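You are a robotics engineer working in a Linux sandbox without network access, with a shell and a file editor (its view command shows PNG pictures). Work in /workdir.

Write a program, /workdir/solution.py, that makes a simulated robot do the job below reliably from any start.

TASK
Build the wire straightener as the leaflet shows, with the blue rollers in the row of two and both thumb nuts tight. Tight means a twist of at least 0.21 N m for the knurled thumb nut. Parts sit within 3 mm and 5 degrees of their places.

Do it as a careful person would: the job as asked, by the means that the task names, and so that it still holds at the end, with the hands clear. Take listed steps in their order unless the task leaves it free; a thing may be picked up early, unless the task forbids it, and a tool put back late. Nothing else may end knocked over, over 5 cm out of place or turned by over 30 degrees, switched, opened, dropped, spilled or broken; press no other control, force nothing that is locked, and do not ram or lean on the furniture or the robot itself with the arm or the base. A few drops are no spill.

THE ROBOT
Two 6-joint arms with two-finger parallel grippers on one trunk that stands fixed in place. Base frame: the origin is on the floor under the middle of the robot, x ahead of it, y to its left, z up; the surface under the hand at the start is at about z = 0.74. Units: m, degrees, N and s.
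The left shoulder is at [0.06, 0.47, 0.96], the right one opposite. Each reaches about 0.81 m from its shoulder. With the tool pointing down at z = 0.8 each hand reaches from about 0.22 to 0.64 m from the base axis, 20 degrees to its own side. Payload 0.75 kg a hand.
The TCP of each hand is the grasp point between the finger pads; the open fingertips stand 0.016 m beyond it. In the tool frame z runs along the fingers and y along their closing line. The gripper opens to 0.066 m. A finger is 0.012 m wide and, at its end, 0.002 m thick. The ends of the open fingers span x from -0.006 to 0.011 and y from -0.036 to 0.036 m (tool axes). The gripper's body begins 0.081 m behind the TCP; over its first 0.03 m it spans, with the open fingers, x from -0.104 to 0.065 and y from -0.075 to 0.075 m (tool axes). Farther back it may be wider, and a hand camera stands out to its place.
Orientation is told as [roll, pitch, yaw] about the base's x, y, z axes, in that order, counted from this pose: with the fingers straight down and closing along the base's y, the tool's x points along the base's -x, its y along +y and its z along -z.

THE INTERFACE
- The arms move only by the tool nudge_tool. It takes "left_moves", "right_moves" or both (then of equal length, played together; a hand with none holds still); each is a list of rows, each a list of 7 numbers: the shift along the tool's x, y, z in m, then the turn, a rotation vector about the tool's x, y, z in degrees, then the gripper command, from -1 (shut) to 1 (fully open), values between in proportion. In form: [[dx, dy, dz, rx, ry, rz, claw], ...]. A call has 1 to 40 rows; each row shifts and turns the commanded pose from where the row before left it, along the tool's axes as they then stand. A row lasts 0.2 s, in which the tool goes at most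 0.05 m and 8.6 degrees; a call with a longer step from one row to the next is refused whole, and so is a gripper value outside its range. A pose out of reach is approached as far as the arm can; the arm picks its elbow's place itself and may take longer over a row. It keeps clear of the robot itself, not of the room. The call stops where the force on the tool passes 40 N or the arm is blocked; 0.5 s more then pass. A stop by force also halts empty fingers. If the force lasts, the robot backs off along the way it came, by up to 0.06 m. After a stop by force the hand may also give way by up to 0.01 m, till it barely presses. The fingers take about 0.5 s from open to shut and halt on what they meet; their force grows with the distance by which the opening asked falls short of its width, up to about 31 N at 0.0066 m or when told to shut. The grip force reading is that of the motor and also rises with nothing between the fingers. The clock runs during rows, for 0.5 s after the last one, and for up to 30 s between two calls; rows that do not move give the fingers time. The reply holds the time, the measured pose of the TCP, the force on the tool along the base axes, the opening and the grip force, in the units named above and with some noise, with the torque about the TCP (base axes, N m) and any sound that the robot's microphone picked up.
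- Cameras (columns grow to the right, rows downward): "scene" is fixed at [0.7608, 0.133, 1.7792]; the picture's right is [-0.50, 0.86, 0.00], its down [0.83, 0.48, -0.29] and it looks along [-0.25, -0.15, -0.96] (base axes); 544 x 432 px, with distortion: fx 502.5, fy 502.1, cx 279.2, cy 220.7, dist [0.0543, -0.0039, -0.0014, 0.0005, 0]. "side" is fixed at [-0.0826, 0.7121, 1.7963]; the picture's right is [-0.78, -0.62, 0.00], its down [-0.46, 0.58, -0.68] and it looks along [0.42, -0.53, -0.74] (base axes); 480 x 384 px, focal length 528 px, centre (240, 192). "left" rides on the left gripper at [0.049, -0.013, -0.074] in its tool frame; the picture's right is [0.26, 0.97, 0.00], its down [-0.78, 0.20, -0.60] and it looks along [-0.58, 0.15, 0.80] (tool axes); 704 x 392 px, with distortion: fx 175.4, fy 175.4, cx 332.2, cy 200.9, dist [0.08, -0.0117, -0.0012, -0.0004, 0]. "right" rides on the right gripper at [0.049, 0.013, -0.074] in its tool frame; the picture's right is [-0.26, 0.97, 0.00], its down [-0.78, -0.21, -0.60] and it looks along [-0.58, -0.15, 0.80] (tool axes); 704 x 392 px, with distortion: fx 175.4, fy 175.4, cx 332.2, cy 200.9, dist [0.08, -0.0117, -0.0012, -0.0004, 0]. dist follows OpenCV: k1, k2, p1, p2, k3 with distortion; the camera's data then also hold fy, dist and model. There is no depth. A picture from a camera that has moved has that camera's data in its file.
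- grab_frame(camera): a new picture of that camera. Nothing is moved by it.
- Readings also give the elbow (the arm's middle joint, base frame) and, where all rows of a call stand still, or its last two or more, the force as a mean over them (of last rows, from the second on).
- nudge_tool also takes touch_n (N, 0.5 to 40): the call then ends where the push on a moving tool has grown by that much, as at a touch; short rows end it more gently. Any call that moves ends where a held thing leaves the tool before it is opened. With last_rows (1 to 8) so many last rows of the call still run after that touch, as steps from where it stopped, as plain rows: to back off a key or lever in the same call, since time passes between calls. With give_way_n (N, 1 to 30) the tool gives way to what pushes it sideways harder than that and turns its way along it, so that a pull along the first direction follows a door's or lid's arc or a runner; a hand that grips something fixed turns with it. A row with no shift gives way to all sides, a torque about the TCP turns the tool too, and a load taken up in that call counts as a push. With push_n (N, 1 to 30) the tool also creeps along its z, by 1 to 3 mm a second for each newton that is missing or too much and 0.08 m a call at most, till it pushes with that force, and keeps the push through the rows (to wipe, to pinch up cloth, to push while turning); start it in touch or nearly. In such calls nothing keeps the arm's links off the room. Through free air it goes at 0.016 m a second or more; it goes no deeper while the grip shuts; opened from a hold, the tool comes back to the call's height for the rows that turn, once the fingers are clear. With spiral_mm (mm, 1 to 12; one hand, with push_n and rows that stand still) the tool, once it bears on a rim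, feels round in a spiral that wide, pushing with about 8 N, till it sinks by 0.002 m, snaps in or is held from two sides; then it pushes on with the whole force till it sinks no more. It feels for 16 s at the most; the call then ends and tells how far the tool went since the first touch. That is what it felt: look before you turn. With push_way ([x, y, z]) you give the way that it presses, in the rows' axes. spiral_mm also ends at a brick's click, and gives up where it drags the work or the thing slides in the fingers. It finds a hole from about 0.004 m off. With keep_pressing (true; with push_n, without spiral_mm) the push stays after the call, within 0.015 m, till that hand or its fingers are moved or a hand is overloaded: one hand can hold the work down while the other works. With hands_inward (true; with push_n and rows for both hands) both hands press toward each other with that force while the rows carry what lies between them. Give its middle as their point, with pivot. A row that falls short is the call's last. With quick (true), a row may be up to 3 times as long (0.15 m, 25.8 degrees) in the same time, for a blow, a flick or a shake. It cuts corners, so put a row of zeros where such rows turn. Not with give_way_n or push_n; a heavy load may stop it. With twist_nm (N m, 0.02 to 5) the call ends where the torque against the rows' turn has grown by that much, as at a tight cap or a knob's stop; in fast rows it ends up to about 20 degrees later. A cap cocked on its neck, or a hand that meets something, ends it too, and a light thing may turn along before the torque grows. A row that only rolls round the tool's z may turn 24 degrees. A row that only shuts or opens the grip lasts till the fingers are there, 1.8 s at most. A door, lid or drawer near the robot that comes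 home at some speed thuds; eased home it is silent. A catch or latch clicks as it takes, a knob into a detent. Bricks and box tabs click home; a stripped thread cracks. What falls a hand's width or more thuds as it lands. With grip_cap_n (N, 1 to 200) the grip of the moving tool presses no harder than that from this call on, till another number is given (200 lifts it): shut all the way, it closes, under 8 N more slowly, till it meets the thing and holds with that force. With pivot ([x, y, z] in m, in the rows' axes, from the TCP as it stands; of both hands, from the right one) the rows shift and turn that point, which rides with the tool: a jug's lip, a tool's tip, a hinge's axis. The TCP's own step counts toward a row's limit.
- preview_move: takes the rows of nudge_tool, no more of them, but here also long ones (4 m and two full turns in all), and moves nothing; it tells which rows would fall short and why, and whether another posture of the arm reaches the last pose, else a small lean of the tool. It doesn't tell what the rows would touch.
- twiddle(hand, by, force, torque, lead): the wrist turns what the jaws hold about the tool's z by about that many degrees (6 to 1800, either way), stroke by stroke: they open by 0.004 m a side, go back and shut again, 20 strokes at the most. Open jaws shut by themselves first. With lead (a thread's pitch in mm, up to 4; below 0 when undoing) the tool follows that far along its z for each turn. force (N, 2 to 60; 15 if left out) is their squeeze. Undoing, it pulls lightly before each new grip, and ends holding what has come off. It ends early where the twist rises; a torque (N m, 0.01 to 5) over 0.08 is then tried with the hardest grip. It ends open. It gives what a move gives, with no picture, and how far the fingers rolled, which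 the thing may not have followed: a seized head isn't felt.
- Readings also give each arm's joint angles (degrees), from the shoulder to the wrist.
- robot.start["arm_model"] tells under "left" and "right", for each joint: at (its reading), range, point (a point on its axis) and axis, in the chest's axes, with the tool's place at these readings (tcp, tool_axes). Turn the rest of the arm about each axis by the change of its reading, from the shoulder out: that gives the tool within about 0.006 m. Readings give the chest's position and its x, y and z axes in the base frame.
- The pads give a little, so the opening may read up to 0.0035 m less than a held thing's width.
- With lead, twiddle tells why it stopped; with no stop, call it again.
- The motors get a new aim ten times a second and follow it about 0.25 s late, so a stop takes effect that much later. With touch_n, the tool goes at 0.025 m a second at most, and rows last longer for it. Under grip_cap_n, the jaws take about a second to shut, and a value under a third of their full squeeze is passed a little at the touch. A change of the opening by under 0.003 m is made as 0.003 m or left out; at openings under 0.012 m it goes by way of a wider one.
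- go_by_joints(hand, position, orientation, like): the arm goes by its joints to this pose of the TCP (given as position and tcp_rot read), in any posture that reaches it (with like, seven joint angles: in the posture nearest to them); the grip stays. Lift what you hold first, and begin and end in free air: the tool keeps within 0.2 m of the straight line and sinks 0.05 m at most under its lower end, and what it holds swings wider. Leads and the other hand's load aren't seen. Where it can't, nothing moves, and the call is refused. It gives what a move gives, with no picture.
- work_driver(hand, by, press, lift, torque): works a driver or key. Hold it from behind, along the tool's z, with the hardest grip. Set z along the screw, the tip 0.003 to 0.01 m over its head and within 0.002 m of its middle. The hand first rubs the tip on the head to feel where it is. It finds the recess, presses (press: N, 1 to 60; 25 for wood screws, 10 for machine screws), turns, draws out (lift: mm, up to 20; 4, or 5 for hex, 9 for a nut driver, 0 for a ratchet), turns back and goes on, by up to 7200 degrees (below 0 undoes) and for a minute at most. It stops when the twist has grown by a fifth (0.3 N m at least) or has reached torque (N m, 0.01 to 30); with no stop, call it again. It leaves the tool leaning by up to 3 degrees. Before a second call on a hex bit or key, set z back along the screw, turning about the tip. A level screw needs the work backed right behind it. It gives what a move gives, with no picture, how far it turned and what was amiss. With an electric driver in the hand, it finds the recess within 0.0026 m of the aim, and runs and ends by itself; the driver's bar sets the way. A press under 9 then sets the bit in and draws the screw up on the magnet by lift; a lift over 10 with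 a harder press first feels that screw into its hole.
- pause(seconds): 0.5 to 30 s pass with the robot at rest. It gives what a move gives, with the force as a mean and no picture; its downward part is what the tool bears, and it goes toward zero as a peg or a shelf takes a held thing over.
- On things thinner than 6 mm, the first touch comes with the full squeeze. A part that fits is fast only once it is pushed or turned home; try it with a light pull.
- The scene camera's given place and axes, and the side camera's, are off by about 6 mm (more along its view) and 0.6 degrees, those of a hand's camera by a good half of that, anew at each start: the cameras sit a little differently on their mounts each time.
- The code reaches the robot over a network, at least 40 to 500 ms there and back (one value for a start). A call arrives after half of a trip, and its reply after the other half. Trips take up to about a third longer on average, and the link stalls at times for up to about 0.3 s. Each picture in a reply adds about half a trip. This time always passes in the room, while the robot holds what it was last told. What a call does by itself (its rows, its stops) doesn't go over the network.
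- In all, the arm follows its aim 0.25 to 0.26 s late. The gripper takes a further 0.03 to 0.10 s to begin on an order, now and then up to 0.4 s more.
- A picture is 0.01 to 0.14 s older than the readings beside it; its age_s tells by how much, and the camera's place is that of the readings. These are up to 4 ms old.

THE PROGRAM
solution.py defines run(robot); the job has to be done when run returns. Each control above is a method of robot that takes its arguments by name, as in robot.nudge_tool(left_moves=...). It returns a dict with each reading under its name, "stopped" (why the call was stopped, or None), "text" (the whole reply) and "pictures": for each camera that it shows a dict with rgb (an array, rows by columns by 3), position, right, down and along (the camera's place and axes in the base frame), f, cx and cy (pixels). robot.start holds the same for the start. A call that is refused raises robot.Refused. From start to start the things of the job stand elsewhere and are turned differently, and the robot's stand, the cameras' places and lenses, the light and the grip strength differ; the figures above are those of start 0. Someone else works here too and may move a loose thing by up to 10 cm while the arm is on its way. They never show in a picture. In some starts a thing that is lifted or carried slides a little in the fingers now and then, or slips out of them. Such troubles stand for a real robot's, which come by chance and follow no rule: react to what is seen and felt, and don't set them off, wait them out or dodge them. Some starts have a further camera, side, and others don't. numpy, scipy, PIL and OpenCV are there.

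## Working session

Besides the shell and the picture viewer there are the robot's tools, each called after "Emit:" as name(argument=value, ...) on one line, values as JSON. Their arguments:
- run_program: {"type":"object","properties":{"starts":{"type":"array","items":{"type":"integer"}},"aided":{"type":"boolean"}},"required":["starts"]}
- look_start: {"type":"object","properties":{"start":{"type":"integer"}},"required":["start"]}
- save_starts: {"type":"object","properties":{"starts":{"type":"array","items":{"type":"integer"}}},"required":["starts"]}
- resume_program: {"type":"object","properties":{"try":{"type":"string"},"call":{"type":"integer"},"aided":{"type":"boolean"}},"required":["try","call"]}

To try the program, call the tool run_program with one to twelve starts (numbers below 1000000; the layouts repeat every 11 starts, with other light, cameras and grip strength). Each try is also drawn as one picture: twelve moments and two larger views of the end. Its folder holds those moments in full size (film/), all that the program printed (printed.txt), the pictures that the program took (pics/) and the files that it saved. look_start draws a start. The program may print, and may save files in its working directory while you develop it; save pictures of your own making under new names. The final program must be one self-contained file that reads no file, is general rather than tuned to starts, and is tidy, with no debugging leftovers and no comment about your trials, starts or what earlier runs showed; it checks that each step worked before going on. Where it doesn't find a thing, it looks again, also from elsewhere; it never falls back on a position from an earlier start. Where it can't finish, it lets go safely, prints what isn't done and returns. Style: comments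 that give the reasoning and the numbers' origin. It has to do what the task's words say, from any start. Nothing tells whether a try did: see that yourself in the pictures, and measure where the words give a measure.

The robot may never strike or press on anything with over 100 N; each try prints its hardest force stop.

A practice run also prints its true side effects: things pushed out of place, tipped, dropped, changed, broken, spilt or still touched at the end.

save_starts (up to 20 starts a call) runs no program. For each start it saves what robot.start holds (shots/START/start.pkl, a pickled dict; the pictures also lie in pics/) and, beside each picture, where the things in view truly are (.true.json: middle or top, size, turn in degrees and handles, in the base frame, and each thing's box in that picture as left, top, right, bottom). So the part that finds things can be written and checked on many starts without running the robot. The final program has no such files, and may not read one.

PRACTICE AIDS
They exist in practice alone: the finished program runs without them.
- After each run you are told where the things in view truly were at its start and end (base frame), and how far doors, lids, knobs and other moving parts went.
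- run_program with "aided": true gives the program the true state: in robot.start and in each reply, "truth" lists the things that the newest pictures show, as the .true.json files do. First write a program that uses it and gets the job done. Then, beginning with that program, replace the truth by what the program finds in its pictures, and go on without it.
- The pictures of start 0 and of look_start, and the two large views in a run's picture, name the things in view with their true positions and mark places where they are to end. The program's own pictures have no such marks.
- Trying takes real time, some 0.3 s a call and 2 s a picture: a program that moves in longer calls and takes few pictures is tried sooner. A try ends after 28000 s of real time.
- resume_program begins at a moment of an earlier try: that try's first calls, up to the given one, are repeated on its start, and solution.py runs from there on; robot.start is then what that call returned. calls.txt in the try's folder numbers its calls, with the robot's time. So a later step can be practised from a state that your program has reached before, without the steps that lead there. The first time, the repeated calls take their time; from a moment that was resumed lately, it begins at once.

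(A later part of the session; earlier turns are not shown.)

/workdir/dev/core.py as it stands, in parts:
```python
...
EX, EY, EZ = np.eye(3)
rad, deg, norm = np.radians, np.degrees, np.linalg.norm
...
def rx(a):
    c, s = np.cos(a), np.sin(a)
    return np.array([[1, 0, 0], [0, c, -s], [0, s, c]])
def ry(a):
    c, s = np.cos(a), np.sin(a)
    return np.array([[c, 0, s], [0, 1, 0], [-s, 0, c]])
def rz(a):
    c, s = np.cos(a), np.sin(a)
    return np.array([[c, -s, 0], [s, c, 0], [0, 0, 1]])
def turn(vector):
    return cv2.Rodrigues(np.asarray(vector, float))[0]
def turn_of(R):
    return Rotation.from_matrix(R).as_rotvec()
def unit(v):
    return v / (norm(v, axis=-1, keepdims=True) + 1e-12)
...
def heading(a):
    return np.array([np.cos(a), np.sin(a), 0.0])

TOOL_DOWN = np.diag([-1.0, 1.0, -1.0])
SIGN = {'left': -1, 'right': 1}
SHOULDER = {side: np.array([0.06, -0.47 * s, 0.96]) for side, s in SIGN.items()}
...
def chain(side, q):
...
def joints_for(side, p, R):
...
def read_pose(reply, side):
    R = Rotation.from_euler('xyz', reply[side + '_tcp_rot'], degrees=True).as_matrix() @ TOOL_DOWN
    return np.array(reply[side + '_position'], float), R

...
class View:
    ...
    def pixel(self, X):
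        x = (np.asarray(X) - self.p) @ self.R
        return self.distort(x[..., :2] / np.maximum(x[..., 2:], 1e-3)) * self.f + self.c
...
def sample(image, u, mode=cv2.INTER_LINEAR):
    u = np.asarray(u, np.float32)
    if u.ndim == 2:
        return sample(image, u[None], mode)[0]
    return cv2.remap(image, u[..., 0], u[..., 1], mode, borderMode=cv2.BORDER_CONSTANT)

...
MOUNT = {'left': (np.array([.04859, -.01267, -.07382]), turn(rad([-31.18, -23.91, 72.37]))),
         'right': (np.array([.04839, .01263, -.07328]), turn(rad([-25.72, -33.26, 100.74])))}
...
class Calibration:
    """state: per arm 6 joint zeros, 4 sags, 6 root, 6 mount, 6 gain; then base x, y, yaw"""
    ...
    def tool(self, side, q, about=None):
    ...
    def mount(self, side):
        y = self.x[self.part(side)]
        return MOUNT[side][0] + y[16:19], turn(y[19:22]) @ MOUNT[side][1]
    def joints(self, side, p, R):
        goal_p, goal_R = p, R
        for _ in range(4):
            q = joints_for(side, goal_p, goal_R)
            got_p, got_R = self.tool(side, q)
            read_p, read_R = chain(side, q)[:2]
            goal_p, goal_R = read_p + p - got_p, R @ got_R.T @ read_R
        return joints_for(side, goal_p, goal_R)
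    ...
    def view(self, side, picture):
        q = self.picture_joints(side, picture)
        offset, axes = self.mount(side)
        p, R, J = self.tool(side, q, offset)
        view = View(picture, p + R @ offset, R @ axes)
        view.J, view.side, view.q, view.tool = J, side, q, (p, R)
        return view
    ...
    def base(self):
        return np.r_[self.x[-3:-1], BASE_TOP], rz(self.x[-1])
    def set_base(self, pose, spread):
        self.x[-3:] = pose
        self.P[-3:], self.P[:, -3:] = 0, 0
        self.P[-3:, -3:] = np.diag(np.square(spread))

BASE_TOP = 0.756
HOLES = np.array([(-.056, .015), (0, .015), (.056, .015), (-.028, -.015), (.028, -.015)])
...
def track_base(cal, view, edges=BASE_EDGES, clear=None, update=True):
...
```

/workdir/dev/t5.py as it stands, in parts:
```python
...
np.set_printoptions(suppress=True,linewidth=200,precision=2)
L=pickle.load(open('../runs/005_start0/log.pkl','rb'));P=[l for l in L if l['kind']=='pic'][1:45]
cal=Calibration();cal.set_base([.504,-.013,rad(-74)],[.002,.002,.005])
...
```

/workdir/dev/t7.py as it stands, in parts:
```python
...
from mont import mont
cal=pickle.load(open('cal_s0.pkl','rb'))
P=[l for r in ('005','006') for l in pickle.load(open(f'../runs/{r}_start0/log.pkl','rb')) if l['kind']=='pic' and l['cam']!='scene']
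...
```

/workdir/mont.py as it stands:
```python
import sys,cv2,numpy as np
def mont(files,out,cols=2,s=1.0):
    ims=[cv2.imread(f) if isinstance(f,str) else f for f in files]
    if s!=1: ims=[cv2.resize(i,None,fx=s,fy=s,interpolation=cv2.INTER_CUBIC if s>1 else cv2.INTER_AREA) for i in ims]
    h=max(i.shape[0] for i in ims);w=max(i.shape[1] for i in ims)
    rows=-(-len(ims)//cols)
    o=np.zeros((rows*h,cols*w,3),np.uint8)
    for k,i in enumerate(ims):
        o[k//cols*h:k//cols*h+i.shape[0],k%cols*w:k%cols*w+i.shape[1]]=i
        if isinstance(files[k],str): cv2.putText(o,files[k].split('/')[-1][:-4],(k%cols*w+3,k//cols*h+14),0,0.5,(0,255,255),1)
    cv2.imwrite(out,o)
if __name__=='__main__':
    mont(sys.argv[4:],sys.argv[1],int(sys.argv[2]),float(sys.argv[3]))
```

View /workdir/v/m.png

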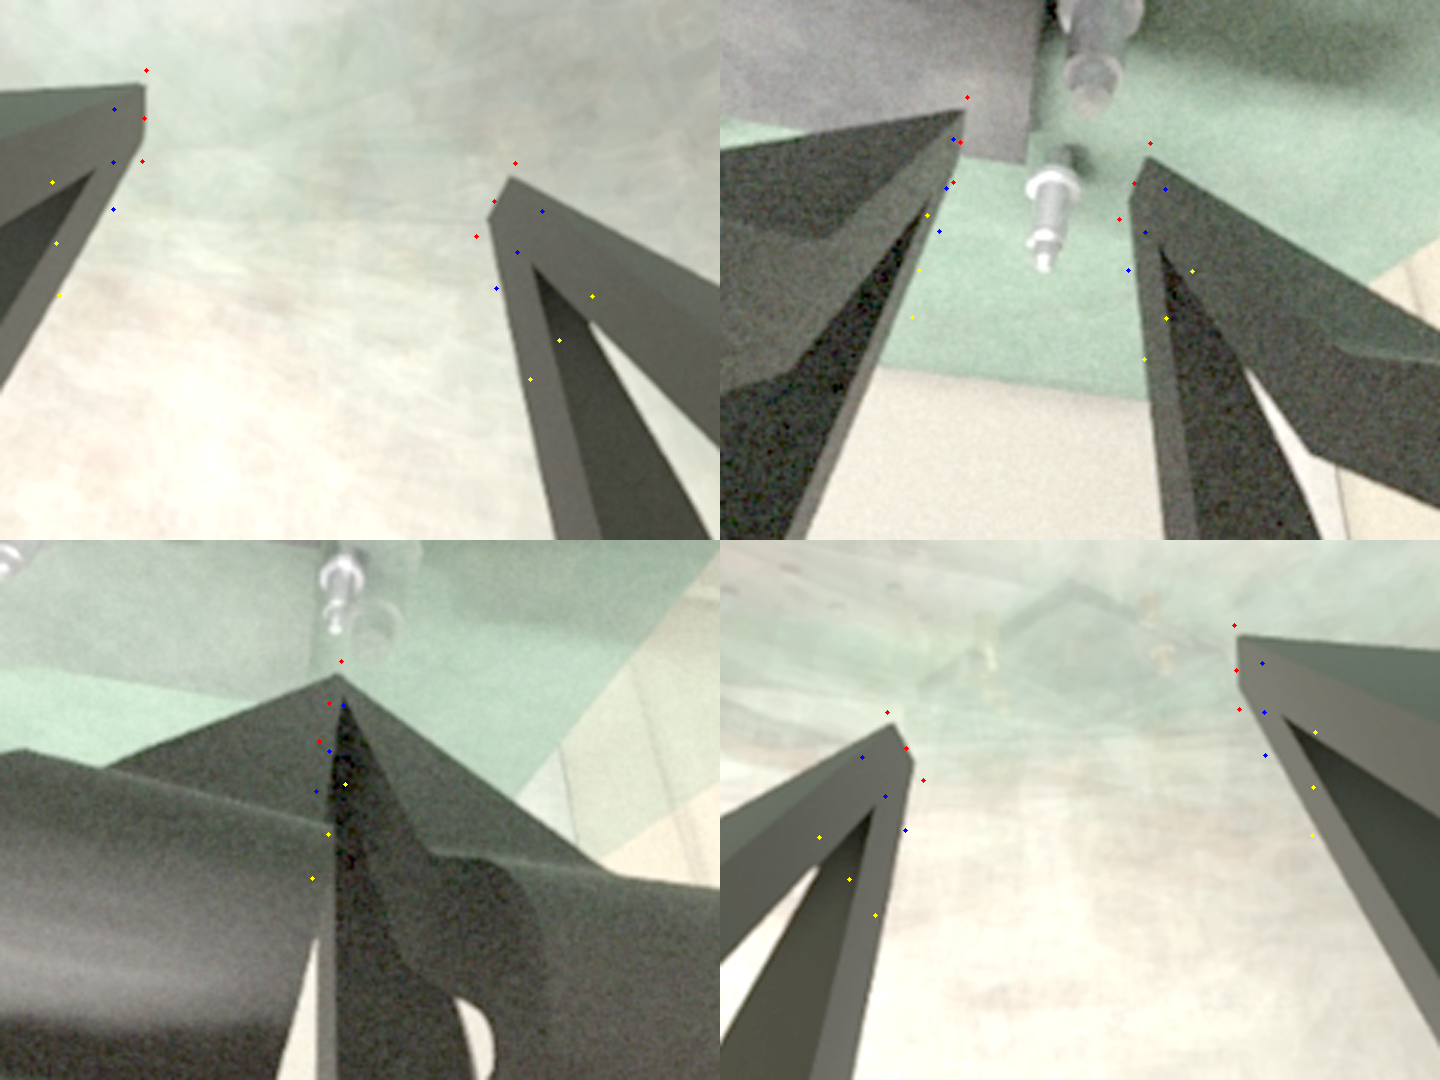

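```bash
cd /workdir/dev; cat > t8.py <<'EOF'
import sys;sys.path.insert(0,'/workdir')
from core import *
import pickle,time
from mont import mont
cal=pickle.load(open('cal_s0.pkl','rb'))
P=[l for l in pickle.load(open(f'../runs/006_start0/log.pkl','rb')) if l['kind']=='pic' and l['tag']=='fing']
o=[]
for p in P:
    v=cal.view('right',p['pic']);tp,tR=cal.tool('left',joints_for('left',*read_pose(p['r'],'left')))
    d=tR.T@unit(v.p-tp);k=1 if abs(d[0])>abs(d[1]) else 0;gap=p['r']['left_finger_gap']
    res=.0005;a,b=np.meshgrid(np.arange(-.12,.12,res),np.arange(-.16,.03,res))
    O=np.array([0,np.sign(d[1])*gap/2,0]) if k==0 else np.array([.0035,0,0])
    X=O+a[...,None]*np.eye(3)[k]+b[...,None]*EZ
    im=sample(v.rgb,v.pixel(tp+X@tR.T),cv2.INTER_CUBIC)[...,::-1];im=(255*(im/200.).clip(0,1)**.5).astype(np.uint8)
    for x in np.arange(-.1,.11,.02):
        for z in np.arange(-.14,.03,.02): cv2.circle(im,(int((x+.12)/res),int((z+.16)/res)),1,(0,0,255) if abs(x)>1e-6 and abs(z)>1e-6 else (0,255,255),-1)
    cv2.putText(im,f'{"xy"[k]} d={np.round(d,2)} {norm(v.p-tp):.2f}',(5,15),0,.5,(0,255,255));o.append(im)
P=[l for l in pickle.load(open(f'../runs/005_start0/log.pkl','rb')) if l['kind']=='pic' and l['cam']=='left'][:22]
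im=np.mean([p['pic']['rgb'] for p in P],0).astype(np.uint8);v=View(P[0]['pic'],*cal.mount('left'))
X=np.array([0,.034,0])+a[...,None]*EX+b[...,None]*EZ
im=sample(im,v.pixel(X),cv2.INTER_CUBIC)[...,::-1];im=(255*(im/200.).clip(0,1)**.5).astype(np.uint8)
for x in np.arange(-.1,.11,.02):
    for z in np.arange(-.14,.03,.02): cv2.circle(im,(int((x+.12)/res),int((z+.16)/res)),1,(0,0,255) if abs(x)>1e-6 and abs(z)>1e-6 else (0,255,255),-1)
o.append(im)
mont(o,'/workdir/v/m.png',3)
EOF
python3 t8.py
```

```text
(no output)
```

View /workdir/v/m.png

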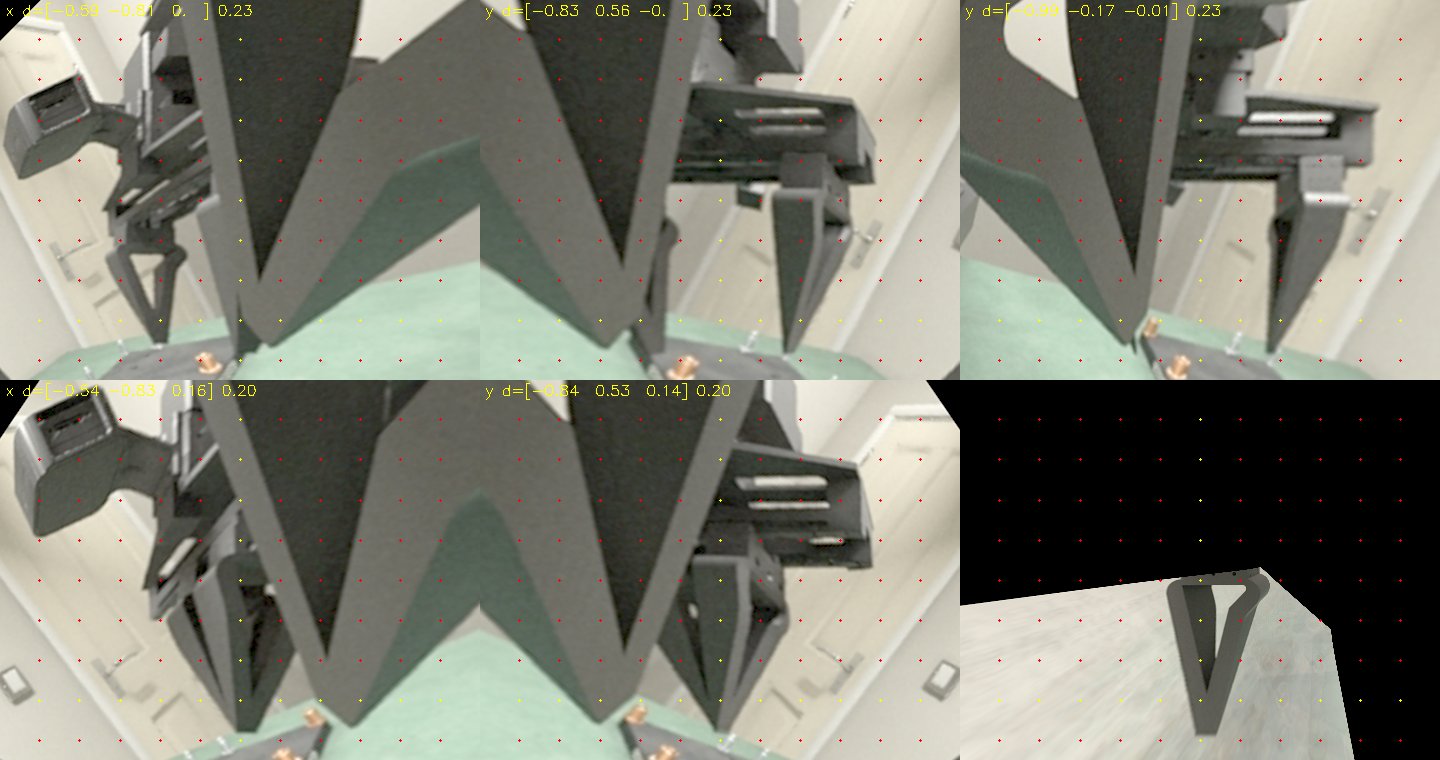

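```bash
cd /workdir/dev; sed -i 's/^BASE_TOP = 0.756/BASE_TOP = 0.757/' core.py; cat > arm.py <<'EOF'
from core import *
import pickle,time
np.set_printoptions(suppress=True,linewidth=200,precision=2)
LAG = rad([0, .45, -.4, 0, .45, 0])
BAND = rad([.28, .75, .55, .3, .2, .25])
def tool_axes(azimuth, lean, roll=0.0):
    return rz(azimuth) @ ry(-lean) @ TOOL_DOWN @ rz(roll)
def bearing(side, p):
    return np.arctan2(p[1] - SHOULDER[side][1], p[0] - SHOULDER[side][0])
def sound(q):
    return q[2] > rad(30) and rad(14) < q[4] < rad(120) and abs(q[3]) < rad(160) and abs(q[5]) < rad(165) and q[1] < rad(68)
LOG=[]
class Arm:
    def __init__(self, robot, side, cal):
        self.robot, self.side, self.cal = robot, side, cal
        self.take(robot.start)
        self.aim, self.slack, self.claw = self.q - LAG*0, np.zeros(6), self.gap / .033 - 1
    def take(self, reply):
        self.reply = reply
        self.q = joints_for(self.side, *read_pose(reply, self.side))
        self.gap = reply[self.side + '_finger_gap']
        self.force = np.array(reply[self.side + '_wrist_force'])
    def pose(self):
        return self.cal.tool(self.side, self.q)
    def play(self, path, free=True, still=0, **options):
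        rows, last, (p0, R0), slack = [], self.q, chain(self.side, self.aim)[:2], self.slack
        todo = list(path)
        for k, q in enumerate(path):
            ahead = path[min(k + 2, len(path) - 1)] - (path[k - 2] if k > 1 else self.q)
            slack = BAND * np.clip(ahead / rad(.1), -1, 1)
            aim = q - LAG + slack
            p, R = chain(self.side, aim)[:2]
            shift, twist = R0.T @ (p - p0), turn_of(R0.T @ R)
            n = int(max(norm(shift) / .049, norm(twist) / rad(8.5))) + 1
            for i in range(n):
                rows.append(list(turn(twist * i / n).T @ shift / n) + list(deg(twist) / n) + [self.claw])
            p0, R0 = p, R
        rows += [[0] * 6 + [self.claw]] * still
        t=time.time()
        for k in range(0, len(rows), 40):
            self.take(self.robot.nudge_tool(**{self.side + '_moves': rows[k:k + 40]}, **options))
            if self.reply['stopped']: break
        LOG.append(dict(kind='play',side=self.side,start=last,goal=path[-1],aim=aim,slack=slack,q=self.q,n=len(rows),text=self.reply['text'],real=time.time()-t))
        self.aim, self.slack = aim, slack
        if self.reply['stopped'] or 'out of reach' in self.reply['text']:
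            print('  !!', self.reply['stopped'], [l for l in self.reply['text'].split('\n') if 'reach' in l])
            self.aim, self.slack = self.q.copy(), np.zeros(6)
        elif free:
            self.aim = self.q - LAG + slack
    def fractions(self, n):
        t = np.arange(1, n + 2) / (n + 1)
        return np.r_[np.arange(1, n) / n, 1 - .3 / n, 1] if n > 2 else np.arange(1, n + 1) / n
    def swing(self, q, **k):
        poses = [chain(self.side, self.q + (q - self.q) * t)[:2] for t in np.linspace(0, 1, 9)]
        n = int(8 * max(max(norm(a[0] - b[0]) / .042, norm(turn_of(a[1].T @ b[1])) / rad(7.5)) for a, b in zip(poses, poses[1:]))) + 1
        self.play([self.q + (q - self.q) * t for t in self.fractions(n)], **k)
    def line(self, p, R=None, step=.02, start=None, **k):
        p0, R0 = start or self.pose()
        R = R0 if R is None else R
        twist = turn_of(R @ R0.T)
        n = int(max(norm(p - p0) / step, norm(twist) / rad(6))) + 1
        self.play([self.cal.joints(self.side, p0 + (p - p0) * t, turn(twist * t) @ R0) for t in self.fractions(n)], **k)
    def settle(self, p, R, tol=.0004, tries=4, say=False):
        for _ in range(tries):
            e = self.pose()[0] - p
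            if say: print('   settle', e * 1e3, deg(turn_of(self.pose()[1] @ R.T)))
            if norm(e * [1, 1, .5]) < tol: break
            self.line(p, R, step=.004)
        e = self.pose()[0] - p
        if say: print('   end   ', e * 1e3, deg(turn_of(self.pose()[1] @ R.T)))
    def grip(self, gap, rows=1, **k):
        self.claw = float(np.clip(gap / .033 - 1, -1, 1))
        self.take(self.robot.nudge_tool(**{self.side + '_moves': [[0] * 6 + [self.claw]] * rows}, **k))
    def look(self, tag=''):
        r = self.robot.grab_frame(camera=self.side)
        LOG.append(dict(kind='pic',side=self.side,pic=r['pictures'][self.side],gap=self.gap,tag=tag,truth=r.get('truth'),calx=self.cal.x.copy(),q=self.q))
        return self.cal.view(self.side, r['pictures'][self.side])
def truth(r,name): return [t for t in r['truth'] if name in t['name']]
def calib_poses(side, B, yaw, n, rng, mount):
    out=[]
    while len(out)<n*6:
        p=np.array([rng.uniform(.3,.55),-SIGN[side]*rng.uniform(-.05,.22),rng.uniform(.87,.95)])
        R=tool_axes(bearing(side,p)+rad(rng.uniform(-50,50)),rad(rng.uniform(-10,35)),rad(rng.uniform(-70,70)))@rx(rad(rng.uniform(-20,20)))
        q=joints_for(side,p,R)
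        if not sound(q) or q[4]<rad(25) or norm(p-B)>.24: continue
        x=(B+np.outer([-.1,0,.1],heading(yaw))-p-R@mount[0])@R@mount[1]
        if (x[:,2]>0).all() and (abs(x[:,0]/x[:,2])<1.5).all() and (x[:,1]/x[:,2]>-1).all() and (x[:,1]/x[:,2]<-.33).all(): out.append(q)
    S=[out[0]]
    while len(S)<n: S.append(max(out,key=lambda q:min(norm(q-s) for s in S)))
    return sorted(S,key=lambda q:q[5])
EOF
cd ..; cat > solution.py <<'EOF'
import sys
sys.path.insert(0,'/workdir/dev')
from arm import *
def run(robot):
  try: main(robot)
  finally: pickle.dump(LOG,open('log.pkl','wb'))
def main(robot):
    rng=np.random.default_rng(0)
    cal=Calibration();b=truth(robot.start,'base')[0]
    cal.set_base([*b['centre'][:2],rad(b['yaw'])],[.0005,.0005,.005]);B,Rb=cal.base()
    arms={s:Arm(robot,s,cal) for s in SIGN};L,Rr=arms['left'],arms['right']
    park=lambda a:a.swing(joints_for(a.side,np.array([.3,-.4*SIGN[a.side],.98]),tool_axes(0,0)))
    park(L)
    for a in (Rr,L):
        for q in calib_poses(a.side,B,cal.x[-1],4,rng,MOUNT[a.side]):
            a.swing(q);v,x,hit,seen,m=track_base(cal,a.look('cal'));print(a.side,hit.sum(),seen.sum(),x[:3]*1e3,deg(x[3:]),m)
        if a is Rr: park(a)
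    P=np.array([.33,0,.85]);R=tool_axes(bearing('left',P),rad(20))
    L.swing(cal.joints('left',P,R))
    for k in range(6):
        print('target',k);L.settle(P+rng.normal(0,.002,3)*(k>0),R,tol=.0002,say=True)
    B,Rb=cal.base();S=min((B+Rb@[s*.094,0,0] for s in (-1,1)),key=lambda s:s[0])
    R=tool_axes(bearing('left',S),rad(15));G=S+[0,0,.012]-R@[.003,0,.012]
    L.grip(.04);L.swing(cal.joints('left',G+[0,0,.06],R));L.settle(G+[0,0,.06],R,.001);L.line(G,R,.012);L.settle(G,R,.001)
    L.grip(0,grip_cap_n=15);print(L.reply['text'])
    for w in ([.43,.05],[.36,.02],[.30,.0],[.26,-.05],[.25,-.12]):
        S1=np.array([*w,S[2]]);R=tool_axes(bearing('left',S1),rad(15));G1=S1+[0,0,.012]-R@[.003,0,.012]
        L.line(G1,R,.01,free=False);L.look('drag');print(w,(L.pose()[0]-G1)*1e3,L.force,truth(LOG[-1],'base'))
    L.line(*L.pose(),free=False);L.grip(.04,grip_cap_n=200);L.line(L.pose()[0]+[0,0,.08],R)
    L.swing(cal.joints('left',np.array([.36,.08,.87]),tool_axes(rad(-90),0)));L.look('after')
    b=truth(LOG[-1],'base')[0];cal.set_base([*b['centre'][:2],rad(b['yaw'])],[.005,.005,.03])
    v,x,hit,seen,m=track_base(cal,L.look('after'));print(hit.sum(),seen.sum(),cal.x[-3:]*[1e3,1e3,57.3],b)
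    pickle.dump((cal,{s:(a.aim,a.slack,a.claw) for s,a in arms.items()}),open('state.pkl','wb'))
EOF
```

```text
(no output)
```

Emit:
run_program(starts=[0], aided=true)

```text
start 0: the program ran to its end; ended at 97 s after 71 calls; force stops 0; side effects: none; picture: runs/007_start0/film.png
truly, at the start (base frame, m): straightener base middle [0.504, -0.013, 0.77], turned -74.0 degrees; steel axle middle [0.576, 0.393, 0.762], turned -8.0 degrees; flanged bronze bush middle [0.444, 0.262, 0.768], turned 22.0 degrees; white guide roller middle [0.532, -0.225, 0.766], turned 158.0 degrees; steel axle middle [0.644, 0.267, 0.762], turned -125.0 degrees; flanged bronze bush middle [0.438, 0.371, 0.768], turned 150.0 degrees; white guide roller middle [0.432, -0.269, 0.766], turned -94.0 degrees; steel axle middle [0.641, 0.198, 0.762], turned 25.0 degrees; flanged bronze bush middle [0.587, 0.187, 0.768], turned 121.0 degrees; white guide roller middle [0.532, -0.365, 0.766], turned 53.0 degrees; steel axle middle [0.643, 0.39, 0.762], turned 133.0 degrees; flanged bronze bush middle [0.558, 0.144, 0.768], turned 68.0 degrees; blue guide roller middle [0.496, -0.293, 0.766], turned -153.0 degrees; steel axle middle [0.673, 0.157, 0.748], turned 78.0 degrees; flanged bronze bush middle [0.415, 0.199, 0.75], turned -53.0 degrees; blue guide roller middle [0.45, -0.191, 0.766], turned 46.0 degrees
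truly, at the end (base frame, m): straightener base middle [0.444, -0.035, 0.77], turned -36.0 degrees; steel axle middle [0.576, 0.393, 0.762], turned -8.0 degrees; flanged bronze bush middle [0.444, 0.262, 0.768], turned 22.0 degrees; white guide roller middle [0.532, -0.225, 0.766], turned 158.0 degrees; steel axle middle [0.644, 0.267, 0.762], turned -125.0 degrees; flanged bronze bush middle [0.438, 0.371, 0.768], turned 150.0 degrees; white guide roller middle [0.432, -0.269, 0.766], turned -94.0 degrees; steel axle middle [0.641, 0.198, 0.762], turned 25.0 degrees; flanged bronze bush middle [0.587, 0.187, 0.768], turned 121.0 degrees; white guide roller middle [0.532, -0.365, 0.766], turned 53.0 degrees; steel axle middle [0.643, 0.39, 0.762], turned 133.0 degrees; flanged bronze bush middle [0.558, 0.144, 0.768], turned 68.0 degrees; blue guide roller middle [0.496, -0.293, 0.766], turned -153.0 degrees; steel axle middle [0.673, 0.157, 0.748], turned 78.0 degrees; flanged bronze bush middle [0.415, 0.199, 0.75], turned -53.0 degrees; blue guide roller middle [0.45, -0.191, 0.766], turned 46.0 degrees
[2.05 0.04 1.66] [ 0.11 -0.49 -0.14]
   settle [-1.44  0.15 -1.28] [-0.16  0.43  0.08]
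   end    [1.77 0.66 1.39] [ 0.33 -0.28  0.03]
target 5
   settle [ 4.66 -1.32  8.11] [ 0.33 -0.28  0.03]
   settle [-1.2  -1.05  0.54] [-0.3   0.26 -0.01]
   settle [-0.73  1.07 -0.19] [ 0.27  0.03 -0.12]
   settle [-0.11 -1.67 -0.88] [-0.52  0.03  0.22]
   end    [1.19 0.28 0.02] [ 0.45 -0.29 -0.47]
time_s: 74.3
left_position: [0.4771, 0.0769, 0.7821]
left_tcp_rot: [-0.8, -16.4, -44.6]
left_wrist_force: [1.0, -1.0, 2.3]
left_mean force: [0.73, -0.33, 0.56]
left_torque: [0.07, 0.12, 0.09]
left_finger_gap: 0.0147
left_grip_force: 14.8
left_joint angles: [42.8, 46.2, 0.0, 74.0, 1.9, 43.4, -3.1]
left_elbow: [0.2489, 0.295, 1.1249]
right_position: [0.2944, -0.4001, 0.9819]
right_tcp_rot: [1.1, -0.5, -0.8]
right_wrist_force: [-0.2, -0.2, -1.0]
right_mean force: [0.21, -0.06, -0.02]
right_torque: [-0.01, 0.03, -0.03]
right_finger_gap: 0.066
right_grip_force: 0.0
right_joint angles: [15.9, -20.1, 0.0, 125.7, 0.9, 73.6, 16.3]
right_elbow: [0.0151, -0.4832, 1.2619]
left joints allow a turn about the tool's z of: [170.0, -170.0]
chest position: [-0.0, 0.0001, 0.9601]
chest axes: [[1.0, 0.0, 0.0], [0.0, 1.0, 0.0], [0.0, 0.0, 1.0]]
[0.43, 0.05] [25.95 24.76 -1.92] [ 6.9  4.  -2.4] [{'name': 'straightener base', 'centre': [0.494, -0.013, 0.77], 'size': [0.216, 0.076, 0.06], 'yaw': -68.0, 'tilt': 0, 'foot_top_z': [0.74, 0.8]}]
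[0.36, 0.02] [16.89 13.27 -1.06] [ 5.9  1.6 -2.6] [{'name': 'straightener base', 'centre': [0.452, -0.032, 0.77], 'size': [0.216, 0.076, 0.06], 'yaw': -41.0, 'tilt': 0, 'foot_top_z': [0.74, 0.8]}]
  !! stopped in row 9 (left hand): the held thing left the tool; the commanded pose is now the measured one []
[0.3, 0.0] [4.88 0.82 2.69] [ 0.1 -1.9 -1.2] [{'name': 'straightener base', 'centre': [0.444, -0.035, 0.77], 'size': [0.216, 0.076, 0.06], 'yaw': -36.0, 'tilt': 0, 'foot_top_z': [0.74, 0.799]}]
[0.26, -0.05] [-1.35  2.26  1.06] [-0.9  3.4  0.6] [{'name': 'straightener base', 'centre': [0.444, -0.035, 0.77], 'size': [0.216, 0.076, 0.06], 'yaw': -36.0, 'tilt': 0, 'foot_top_z': [0.74, 0.799]}]
[0.25, -0.12] [0.41 0.67 0.25] [-1.5  4.4  1.1] [{'name': 'straightener base', 'centre': [0.444, -0.035, 0.77], 'size': [0.216, 0.076, 0.06], 'yaw': -36.0, 'tilt': 0, 'foot_top_z': [0.74, 0.799]}]
115 226 [443.04 -35.62 -35.74] {'name': 'straightener base', 'centre': [0.444, -0.035, 0.77], 'size': [0.216, 0.076, 0.06], 'yaw': -36.0, 'tilt': 0, 'foot_top_z': [0.74, 0.799]}
```

```bash
cd /workdir/dev; cat > t9.py <<'EOF'
from core import *
import pickle
np.set_printoptions(suppress=True,linewidth=200,precision=2)
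L=[l for l in pickle.load(open('../runs/007_start0/log.pkl','rb')) if l['kind']=='play' and l['side']=='left']
ps=None
for l in L[:31]:
    if ps is not None and l['n']<4: print(l['n'],'want',deg(l['goal']-l['start']),'dslack',deg(l['slack']-ps),'err',deg(l['q']-l['goal']),round(l['real'],1))
    ps=l['slack']
print([ (l['n'],round(l['real'],1)) for l in L if l['n']>3])
EOF
python3 t9.py
```

```text
1 want [-0.27 -0.21  0.36  0.84  0.12 -1.49] dslack [-0.56 -1.5   1.1   0.    0.4   0.  ] err [-0.11  0.04  0.17  0.55  0.08 -0.59] 1.0
1 want [ 0.11 -0.04 -0.17 -0.55 -0.08  0.59] dslack [ 0.56  0.48 -1.1  -0.6  -0.35  0.5 ] err [-0.02  0.02  0.03 -0.61 -0.11 -0.08] 1.1
1 want [ 0.02 -0.02 -0.03  0.61  0.11  0.08] dslack [-0.21  0.11  0.37  0.6   0.35 -0.06] err [ 0.05 -0.01 -0.02  0.09 -0.01  0.3 ] 1.8
1 want [-0.05  0.01  0.02 -0.09  0.01 -0.3 ] dslack [-0.21  0.2   0.31 -0.56 -0.18 -0.44] err [ 0.08 -0.03  0.01 -0.01 -0.03  0.02] 1.2
1 want [-0.09 -0.26  0.28  0.02  0.02 -0.04] dslack [-0.11 -0.79  0.41  0.32  0.02  0.15] err [-0.11 -0.05  0.26  0.15 -0.04 -0.37] 1.2
1 want [ 0.11  0.05 -0.26 -0.15  0.04  0.37] dslack [ 0.53  1.1  -1.1  -0.35  0.04  0.35] err [-0.03 -0.02 -0.21  0.05  0.2  -0.12] 1.2
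1 want [ 0.03  0.02  0.21 -0.05 -0.2   0.12] dslack [-0.18 -0.2   1.1   0.16 -0.29  0.  ] err [ 0.02 -0.04  0.2  -0.29 -0.31  0.46] 1.3
1 want [-0.02  0.04 -0.2   0.29  0.31 -0.46] dslack [-0.14  0.17 -1.1   0.44  0.4  -0.5 ] err [-0.   -0.07 -0.02  0.81  0.18 -0.68] 1.7
2 want [-0.64  0.07  0.06 -0.47 -0.21 -0.18] dslack [-0.24  0.24  0.85 -0.6  -0.4   0.  ] err [-0.07 -0.08 -0.07 -0.62  0.21 -0.01] 1.3
1 want [ 0.07  0.08  0.07  0.62 -0.21  0.01] dslack [0.47 0.06 0.09 0.6  0.   0.27] err [-0.07  0.03  0.09  0.28 -0.63  0.21] 1.1
1 want [ 0.07 -0.03 -0.09 -0.28  0.63 -0.21] dslack [-0.   -0.81 -0.86 -0.6   0.4  -0.27] err [ 0.    0.01 -0.1  -0.01  0.36 -0.23] 1.1
1 want [-0.   -0.01  0.1   0.01 -0.36  0.23] dslack [-0.19  0.1   1.    0.33 -0.4   0.5 ] err [-0.01  0.    0.28 -0.17 -0.52  0.25] 1.1
2 want [ 0.43  0.49 -0.71 -0.05  0.45  0.32] dslack [ 0.29  0.84 -1.08 -0.18  0.4   0.  ] err [ 0.14  0.41 -0.52 -0.24  0.67  0.27] 1.6
1 want [-0.14 -0.41  0.52  0.24 -0.67 -0.27] dslack [-0.56 -1.5   1.1   0.45 -0.4  -0.5 ] err [ 0.08 -0.01  0.16  0.26 -0.29  0.19] 0.9
1 want [-0.08  0.01 -0.16 -0.26  0.29 -0.19] dslack [ 0.05  0.79 -1.1  -0.6   0.4   0.  ] err [-0.18 -0.03 -0.04  0.14  0.35 -0.61] 1.4
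1 want [ 0.18  0.03  0.04 -0.14 -0.35  0.61] dslack [ 0.51  0.21  0.75  0.   -0.4   0.5 ] err [ 0.1  -0.04 -0.03 -0.3  -0.27  0.27] 1.2
2 want [ 0.12 -0.14 -1.28  0.18  1.77  0.03] dslack [ 0.   -1.   -0.75  0.6   0.4  -0.16] err [-0.01 -0.13  0.13  0.48  0.07  0.06] 1.0
1 want [ 0.01  0.13 -0.13 -0.48 -0.07 -0.06] dslack [-0.24  1.5   0.   -0.6  -0.34 -0.23] err [-0.05 -0.05 -0.23 -0.58  0.13  0.08] 1.8
1 want [ 0.05  0.05  0.23  0.58 -0.13 -0.08] dslack [ 0.09 -0.39  1.1   0.6  -0.06 -0.06] err [-0.02  0.    0.25  0.61 -0.18 -0.24] 1.3
1 want [ 0.02 -0.   -0.25 -0.61  0.18  0.24] dslack [-0.06 -0.4  -1.1  -0.6   0.4   0.46] err [-0.06 -0.   -0.33 -0.55  0.48  0.24] 1.2
1 want [-0.04  0.06 -0.02 -0.52  0.09  0.24] dslack [-0.34  0.15 -0.64 -0.6   0.39  0.26] err [ 0.04 -0.09  0.13 -0.11  0.21 -0.02] 1.0
1 want [-0.04  0.09 -0.13  0.11 -0.21  0.02] dslack [ 0.    0.25 -0.46  0.6  -0.39 -0.19] err [ 0.03  0.13  0.08  0.28 -0.65  0.12] 1.3
1 want [-0.03 -0.13 -0.08 -0.28  0.65 -0.12] dslack [ 0.02 -1.41  0.09 -0.6   0.4  -0.31] err [-0.02  0.17 -0.37 -0.43  0.45 -0.3 ] 1.0
[(9, 2.6), (12, 4.2), (8, 2.9), (9, 2.9), (6, 2.4), (11, 2.9), (4, 1.3), (6, 1.6), (6, 1.5), (7, 5.0), (13, 5.2), (10, 4.4), (8, 1.9), (9, 2.9), (5, 2.8), (7, 1.7)]
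```

```bash
cd /workdir; cat > solution.py <<'EOF'
import sys
sys.path.insert(0,'/workdir/dev')
from arm import *
def run(robot):
    rng=np.random.default_rng(0);out=[]
    sides=list(SIGN);cmd={s:read_pose(robot.start,s) for s in sides}
    def go(qs,n=1):
        mv={}
        for s in sides:
            p0,R0=cmd[s];p,R=chain(s,qs[s])[:2];sh=R0.T@(p-p0);tw=turn_of(R0.T@R)
            mv[s+'_moves']=[list(turn(tw*i/n).T@sh/n)+list(deg(tw)/n)+[1] for i in range(n)];cmd[s]=p,R
        r=robot.nudge_tool(**mv)
        out.append({s:(qs[s].copy(),joints_for(s,*read_pose(r,s)),n) for s in sides})
        if r['stopped']: print(r['stopped'])
    P={'left':np.array([.32,.06,.84]),'right':np.array([.30,-.2,.84])}
    q0={s:joints_for(s,P[s],tool_axes(bearing(s,P[s]),rad(20 if s=='left' else 0))) for s in sides}
    go(q0,20)
    for k in range(60):
        q={s:q0[s]+rad(np.array([.5,1.2,1,.5,.6,.5])*rng.uniform(-1,1,6)) for s in sides}
        if k%3: q={s:out[-1][s][0]+(q[s]-q0[s])*.35 for s in sides}
        if k%10==9: q={s:out[-1][s][0] for s in sides}
        go(q,1 if k<40 else 3)
    pickle.dump(out,open('id.pkl','wb'))
EOF
```

```text
(no output)
```

Emit:
run_program(starts=[0,1,2])

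```text
start 0: the program ran to its end; ended at 74 s after 61 calls; force stops 0; side effects: none; picture: runs/008_start0/film.png
truly, at the start (base frame, m): straightener base middle [0.504, -0.013, 0.77], turned -74.0 degrees; steel axle middle [0.576, 0.393, 0.762], turned -8.0 degrees; flanged bronze bush middle [0.444, 0.262, 0.768], turned 22.0 degrees; white guide roller middle [0.532, -0.225, 0.766], turned 158.0 degrees; steel axle middle [0.644, 0.267, 0.762], turned -125.0 degrees; flanged bronze bush middle [0.438, 0.371, 0.768], turned 150.0 degrees; white guide roller middle [0.432, -0.269, 0.766], turned -94.0 degrees; steel axle middle [0.641, 0.198, 0.762], turned 25.0 degrees; flanged bronze bush middle [0.587, 0.187, 0.768], turned 121.0 degrees; white guide roller middle [0.532, -0.365, 0.766], turned 53.0 degrees; steel axle middle [0.643, 0.39, 0.762], turned 133.0 degrees; flanged bronze bush middle [0.558, 0.144, 0.768], turned 68.0 degrees; blue guide roller middle [0.496, -0.293, 0.766], turned -153.0 degrees; steel axle middle [0.673, 0.157, 0.748], turned 78.0 degrees; flanged bronze bush middle [0.415, 0.199, 0.75], turned -53.0 degrees; blue guide roller middle [0.45, -0.191, 0.766], turned 46.0 degrees
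truly, at the end (base frame, m): straightener base middle [0.504, -0.013, 0.77], turned -74.0 degrees; steel axle middle [0.576, 0.393, 0.762], turned -8.0 degrees; flanged bronze bush middle [0.444, 0.262, 0.768], turned 22.0 degrees; white guide roller middle [0.532, -0.225, 0.766], turned 158.0 degrees; steel axle middle [0.644, 0.267, 0.762], turned -125.0 degrees; flanged bronze bush middle [0.438, 0.371, 0.768], turned 150.0 degrees; white guide roller middle [0.432, -0.269, 0.766], turned -94.0 degrees; steel axle middle [0.641, 0.198, 0.762], turned 25.0 degrees; flanged bronze bush middle [0.587, 0.187, 0.768], turned 121.0 degrees; white guide roller middle [0.532, -0.365, 0.766], turned 53.0 degrees; steel axle middle [0.643, 0.39, 0.762], turned 133.0 degrees; flanged bronze bush middle [0.558, 0.144, 0.768], turned 68.0 degrees; blue guide roller middle [0.496, -0.293, 0.766], turned -153.0 degrees; steel axle middle [0.673, 0.157, 0.748], turned 78.0 degrees; flanged bronze bush middle [0.415, 0.199, 0.75], turned -53.0 degrees; blue guide roller middle [0.45, -0.191, 0.766], turned 46.0 degrees

start 1: the program ran to its end; ended at 74 s after 61 calls; force stops 0; side effects: none; picture: runs/008_start1/film.png
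truly, at the start (base frame, m): straightener base middle [0.56, -0.006, 0.77], turned 19.0 degrees; steel axle middle [0.578, 0.338, 0.768], turned -178.0 degrees; flanged bronze bush middle [0.626, 0.24, 0.768], turned -30.0 degrees; white guide roller middle [0.531, -0.185, 0.757], turned -175.0 degrees; steel axle middle [0.565, 0.388, 0.762], turned -100.0 degrees; flanged bronze bush middle [0.519, 0.222, 0.768], turned -121.0 degrees; white guide roller middle [0.523, -0.263, 0.766], turned 97.0 degrees; steel axle middle [0.395, 0.118, 0.748], turned -126.0 degrees; flanged bronze bush middle [0.417, 0.368, 0.75], turned 154.0 degrees; white guide roller middle [0.539, -0.373, 0.766], turned 51.0 degrees; steel axle middle [0.672, 0.297, 0.748], turned -101.0 degrees; flanged bronze bush middle [0.565, 0.194, 0.768], turned -43.0 degrees; blue guide roller middle [0.534, -0.448, 0.766], turned -166.0 degrees; steel axle middle [0.417, 0.303, 0.762], turned -10.0 degrees; flanged bronze bush middle [0.628, 0.347, 0.768], turned 102.0 degrees; blue guide roller middle [0.463, -0.201, 0.766], turned -78.0 degrees
truly, at the end (base frame, m): straightener base middle [0.56, -0.006, 0.77], turned 19.0 degrees; steel axle middle [0.578, 0.338, 0.768], turned -178.0 degrees; flanged bronze bush middle [0.626, 0.24, 0.768], turned -30.0 degrees; white guide roller middle [0.531, -0.185, 0.757], turned -175.0 degrees; steel axle middle [0.565, 0.388, 0.762], turned -100.0 degrees; flanged bronze bush middle [0.519, 0.222, 0.768], turned -121.0 degrees; white guide roller middle [0.523, -0.263, 0.766], turned 97.0 degrees; steel axle middle [0.395, 0.118, 0.748], turned -126.0 degrees; flanged bronze bush middle [0.417, 0.368, 0.75], turned 154.0 degrees; white guide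 roller middle [0.539, -0.373, 0.766], turned 51.0 degrees; steel axle middle [0.672, 0.297, 0.748], turned -101.0 degrees; flanged bronze bush middle [0.565, 0.194, 0.768], turned -43.0 degrees; blue guide roller middle [0.534, -0.448, 0.766], turned -166.0 degrees; steel axle middle [0.417, 0.303, 0.762], turned -10.0 degrees; flanged bronze bush middle [0.628, 0.347, 0.768], turned 102.0 degrees; blue guide roller middle [0.463, -0.201, 0.766], turned -78.0 degrees

start 2: the program ran to its end; ended at 61 s after 61 calls; force stops 0; side effects: none; picture: runs/008_start2/film.png
truly, at the start (base frame, m): straightener base middle [0.556, 0.005, 0.77], turned 8.0 degrees; steel axle middle [0.633, 0.491, 0.762], turned -171.0 degrees; flanged bronze bush middle [0.417, 0.308, 0.768], turned -58.0 degrees; white guide roller middle [0.454, -0.141, 0.766], turned -62.0 degrees; steel axle middle [0.643, 0.389, 0.762], turned 93.0 degrees; flanged bronze bush middle [0.615, 0.183, 0.749], turned -166.0 degrees; white guide roller middle [0.465, -0.199, 0.766], turned 174.0 degrees; steel axle middle [0.548, 0.326, 0.768], turned -18.0 degrees; flanged bronze bush middle [0.365, 0.383, 0.749], turned -78.0 degrees; white guide roller middle [0.53, -0.268, 0.766], turned 53.0 degrees; steel axle middle [0.463, 0.492, 0.762], turned -84.0 degrees; flanged bronze bush middle [0.418, 0.234, 0.768], turned 157.0 degrees; blue guide roller middle [0.529, -0.198, 0.766], turned -74.0 degrees; steel axle middle [0.565, 0.228, 0.768], turned 139.0 degrees; flanged bronze bush middle [0.518, 0.164, 0.749], turned -175.0 degrees; blue guide roller middle [0.381, -0.102, 0.748], turned -162.0 degrees
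truly, at the end (base frame, m): straightener base middle [0.556, 0.005, 0.77], turned 8.0 degrees; steel axle middle [0.633, 0.491, 0.762], turned -171.0 degrees; flanged bronze bush middle [0.417, 0.308, 0.768], turned -58.0 degrees; white guide roller middle [0.454, -0.141, 0.766], turned -62.0 degrees; steel axle middle [0.643, 0.389, 0.762], turned 93.0 degrees; flanged bronze bush middle [0.615, 0.183, 0.749], turned -166.0 degrees; white guide roller middle [0.465, -0.199, 0.766], turned 174.0 degrees; steel axle middle [0.548, 0.326, 0.768], turned -18.0 degrees; flanged bronze bush middle [0.365, 0.383, 0.749], turned -78.0 degrees; white guide roller middle [0.53, -0.268, 0.766], turned 53.0 degrees; steel axle middle [0.463, 0.492, 0.762], turned -84.0 degrees; flanged bronze bush middle [0.418, 0.234, 0.768], turned 157.0 degrees; blue guide roller middle [0.529, -0.198, 0.766], turned -74.0 degrees; steel axle middle [0.565, 0.228, 0.768], turned 139.0 degrees; flanged bronze bush middle [0.518, 0.164, 0.749], turned -175.0 degrees; blue guide roller middle [0.381, -0.102, 0.748], turned -162.0 degrees
```

```bash
cd /workdir; ls -ld --time-style=full-iso runs/00[89]* runs/01*; ls -l --time-style=full-iso runs/*/id.pkl runs/008*/solution.py
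```

```text
drwxr-xr-x 4 agent agent 4096 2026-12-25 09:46:25.414487351 +0000 runs/008_start0
drwxr-xr-x 4 agent agent 4096 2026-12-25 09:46:27.774487464 +0000 runs/008_start1
drwxr-xr-x 4 agent agent 4096 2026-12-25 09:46:14.386486824 +0000 runs/008_start2
-rw-r--r-- 1 agent agent 20141 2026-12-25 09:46:15.597975967 +0000 runs/008_start0/id.pkl
-rw-r--r-- 1 agent agent  1090 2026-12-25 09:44:43.340343272 +0000 runs/008_start0/solution.py
-rw-r--r-- 1 agent agent 20141 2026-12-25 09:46:17.196977769 +0000 runs/008_start1/id.pkl
-rw-r--r-- 1 agent agent  1090 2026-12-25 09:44:45.530955076 +0000 runs/008_start1/solution.py
-rw-r--r-- 1 agent agent 20141 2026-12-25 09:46:04.187770664 +0000 runs/008_start2/id.pkl
-rw-r--r-- 1 agent agent  1090 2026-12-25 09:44:45.999609885 +0000 runs/008_start2/solution.pyls: cannot access 'runs/01*': No such file or directory
```

```bash
cd /workdir/dev; cat > t10.py <<'EOF'
from core import *
import pickle
from scipy.optimize import least_squares
np.set_printoptions(suppress=True,linewidth=200,precision=2)
def sim(c,q,x,one=True):
    # one-step prediction: error e=q-c relaxes into band
    mid,w,k=x[:3];e=q[:-1]-c[1:]-mid
    return c[1:]+mid+w*np.tanh(e*k/w)*1 if one else c[1:]+mid+np.clip(e*k,-w,w)
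im=np.full((6*150,6*250,3),255,np.uint8)
for s in range(3):
    D=pickle.load(open(f'../runs/008_start{s}/id.pkl','rb'))
    for si,side in enumerate(SIGN):
        c=deg(np.array([d[side][0] for d in D]));q=deg(np.array([d[side][1] for d in D]));o=[]
        for j in range(6):
            f=least_squares(lambda x:sim(c[:,j],q[:,j],x,False)-q[1:,j],[np.mean(q[:,j]-c[:,j]),np.std(q[:,j]-c[:,j])*1.2,.9])
            o.append(np.r_[f.x,f.fun.std()])
            for k,(a,b) in enumerate(zip(q[:-1,j]-c[1:,j],q[1:,j]-c[1:,j])):
                cv2.circle(im,(int(j*250+125+(a-f.x[0])*70),int((s*2+si)*150+75-(b-f.x[0])*70)),2,(0,0,255) if k<40 else (255,0,0),-1)
        print(s,side,*o)
cv2.imwrite('../v/m.png',im)
EOF
python3 t10.py
```

```text
0 left [-0.11  0.21  0.9   0.05] [0.25 0.75 0.96 0.06] [0.08 0.46 0.84 0.1 ] [-0.28  0.26  0.72  0.25] [-0.01  0.26  0.34  0.21] [-0.06  0.34  0.86  0.26]
0 right [0.01 0.3  0.85 0.06] [0.04 0.68 0.91 0.13] [0.02 0.38 0.89 0.13] [-0.29  0.14  0.67  0.12] [-0.07  0.12  0.45  0.16] [0.28 0.24 0.68 0.17]
1 left [-0.06  0.28  0.97  0.04] [0.17 0.71 0.95 0.05] [0.1  0.32 0.91 0.11] [-0.17  1.13  0.49  0.22] [0.   0.44 0.38 0.2 ] [0.02 0.32 0.7  0.2 ]
1 right [0.   0.31 0.88 0.05] [0.07 0.64 0.94 0.08] [-0.02  0.45  0.95  0.08] [0.1  0.13 0.68 0.11] [-0.02  0.1   0.59  0.15] [0.04 0.31 0.86 0.14]
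2 left [0.03 0.23 0.92 0.04] [0.24 0.7  0.94 0.05] [0.01 0.47 0.93 0.09] [-0.31  0.07  0.49  0.23] [0.17 0.08 0.59 0.14] [0.25 0.26 0.55 0.22]
2 right [0.05 0.24 0.93 0.05] [-0.09  0.59  0.89  0.06] [0.   0.42 0.91 0.06] [0.11 0.09 0.41 0.1 ] [-0.09  0.13  0.35  0.15] [0.02 0.17 0.99 0.14]
```

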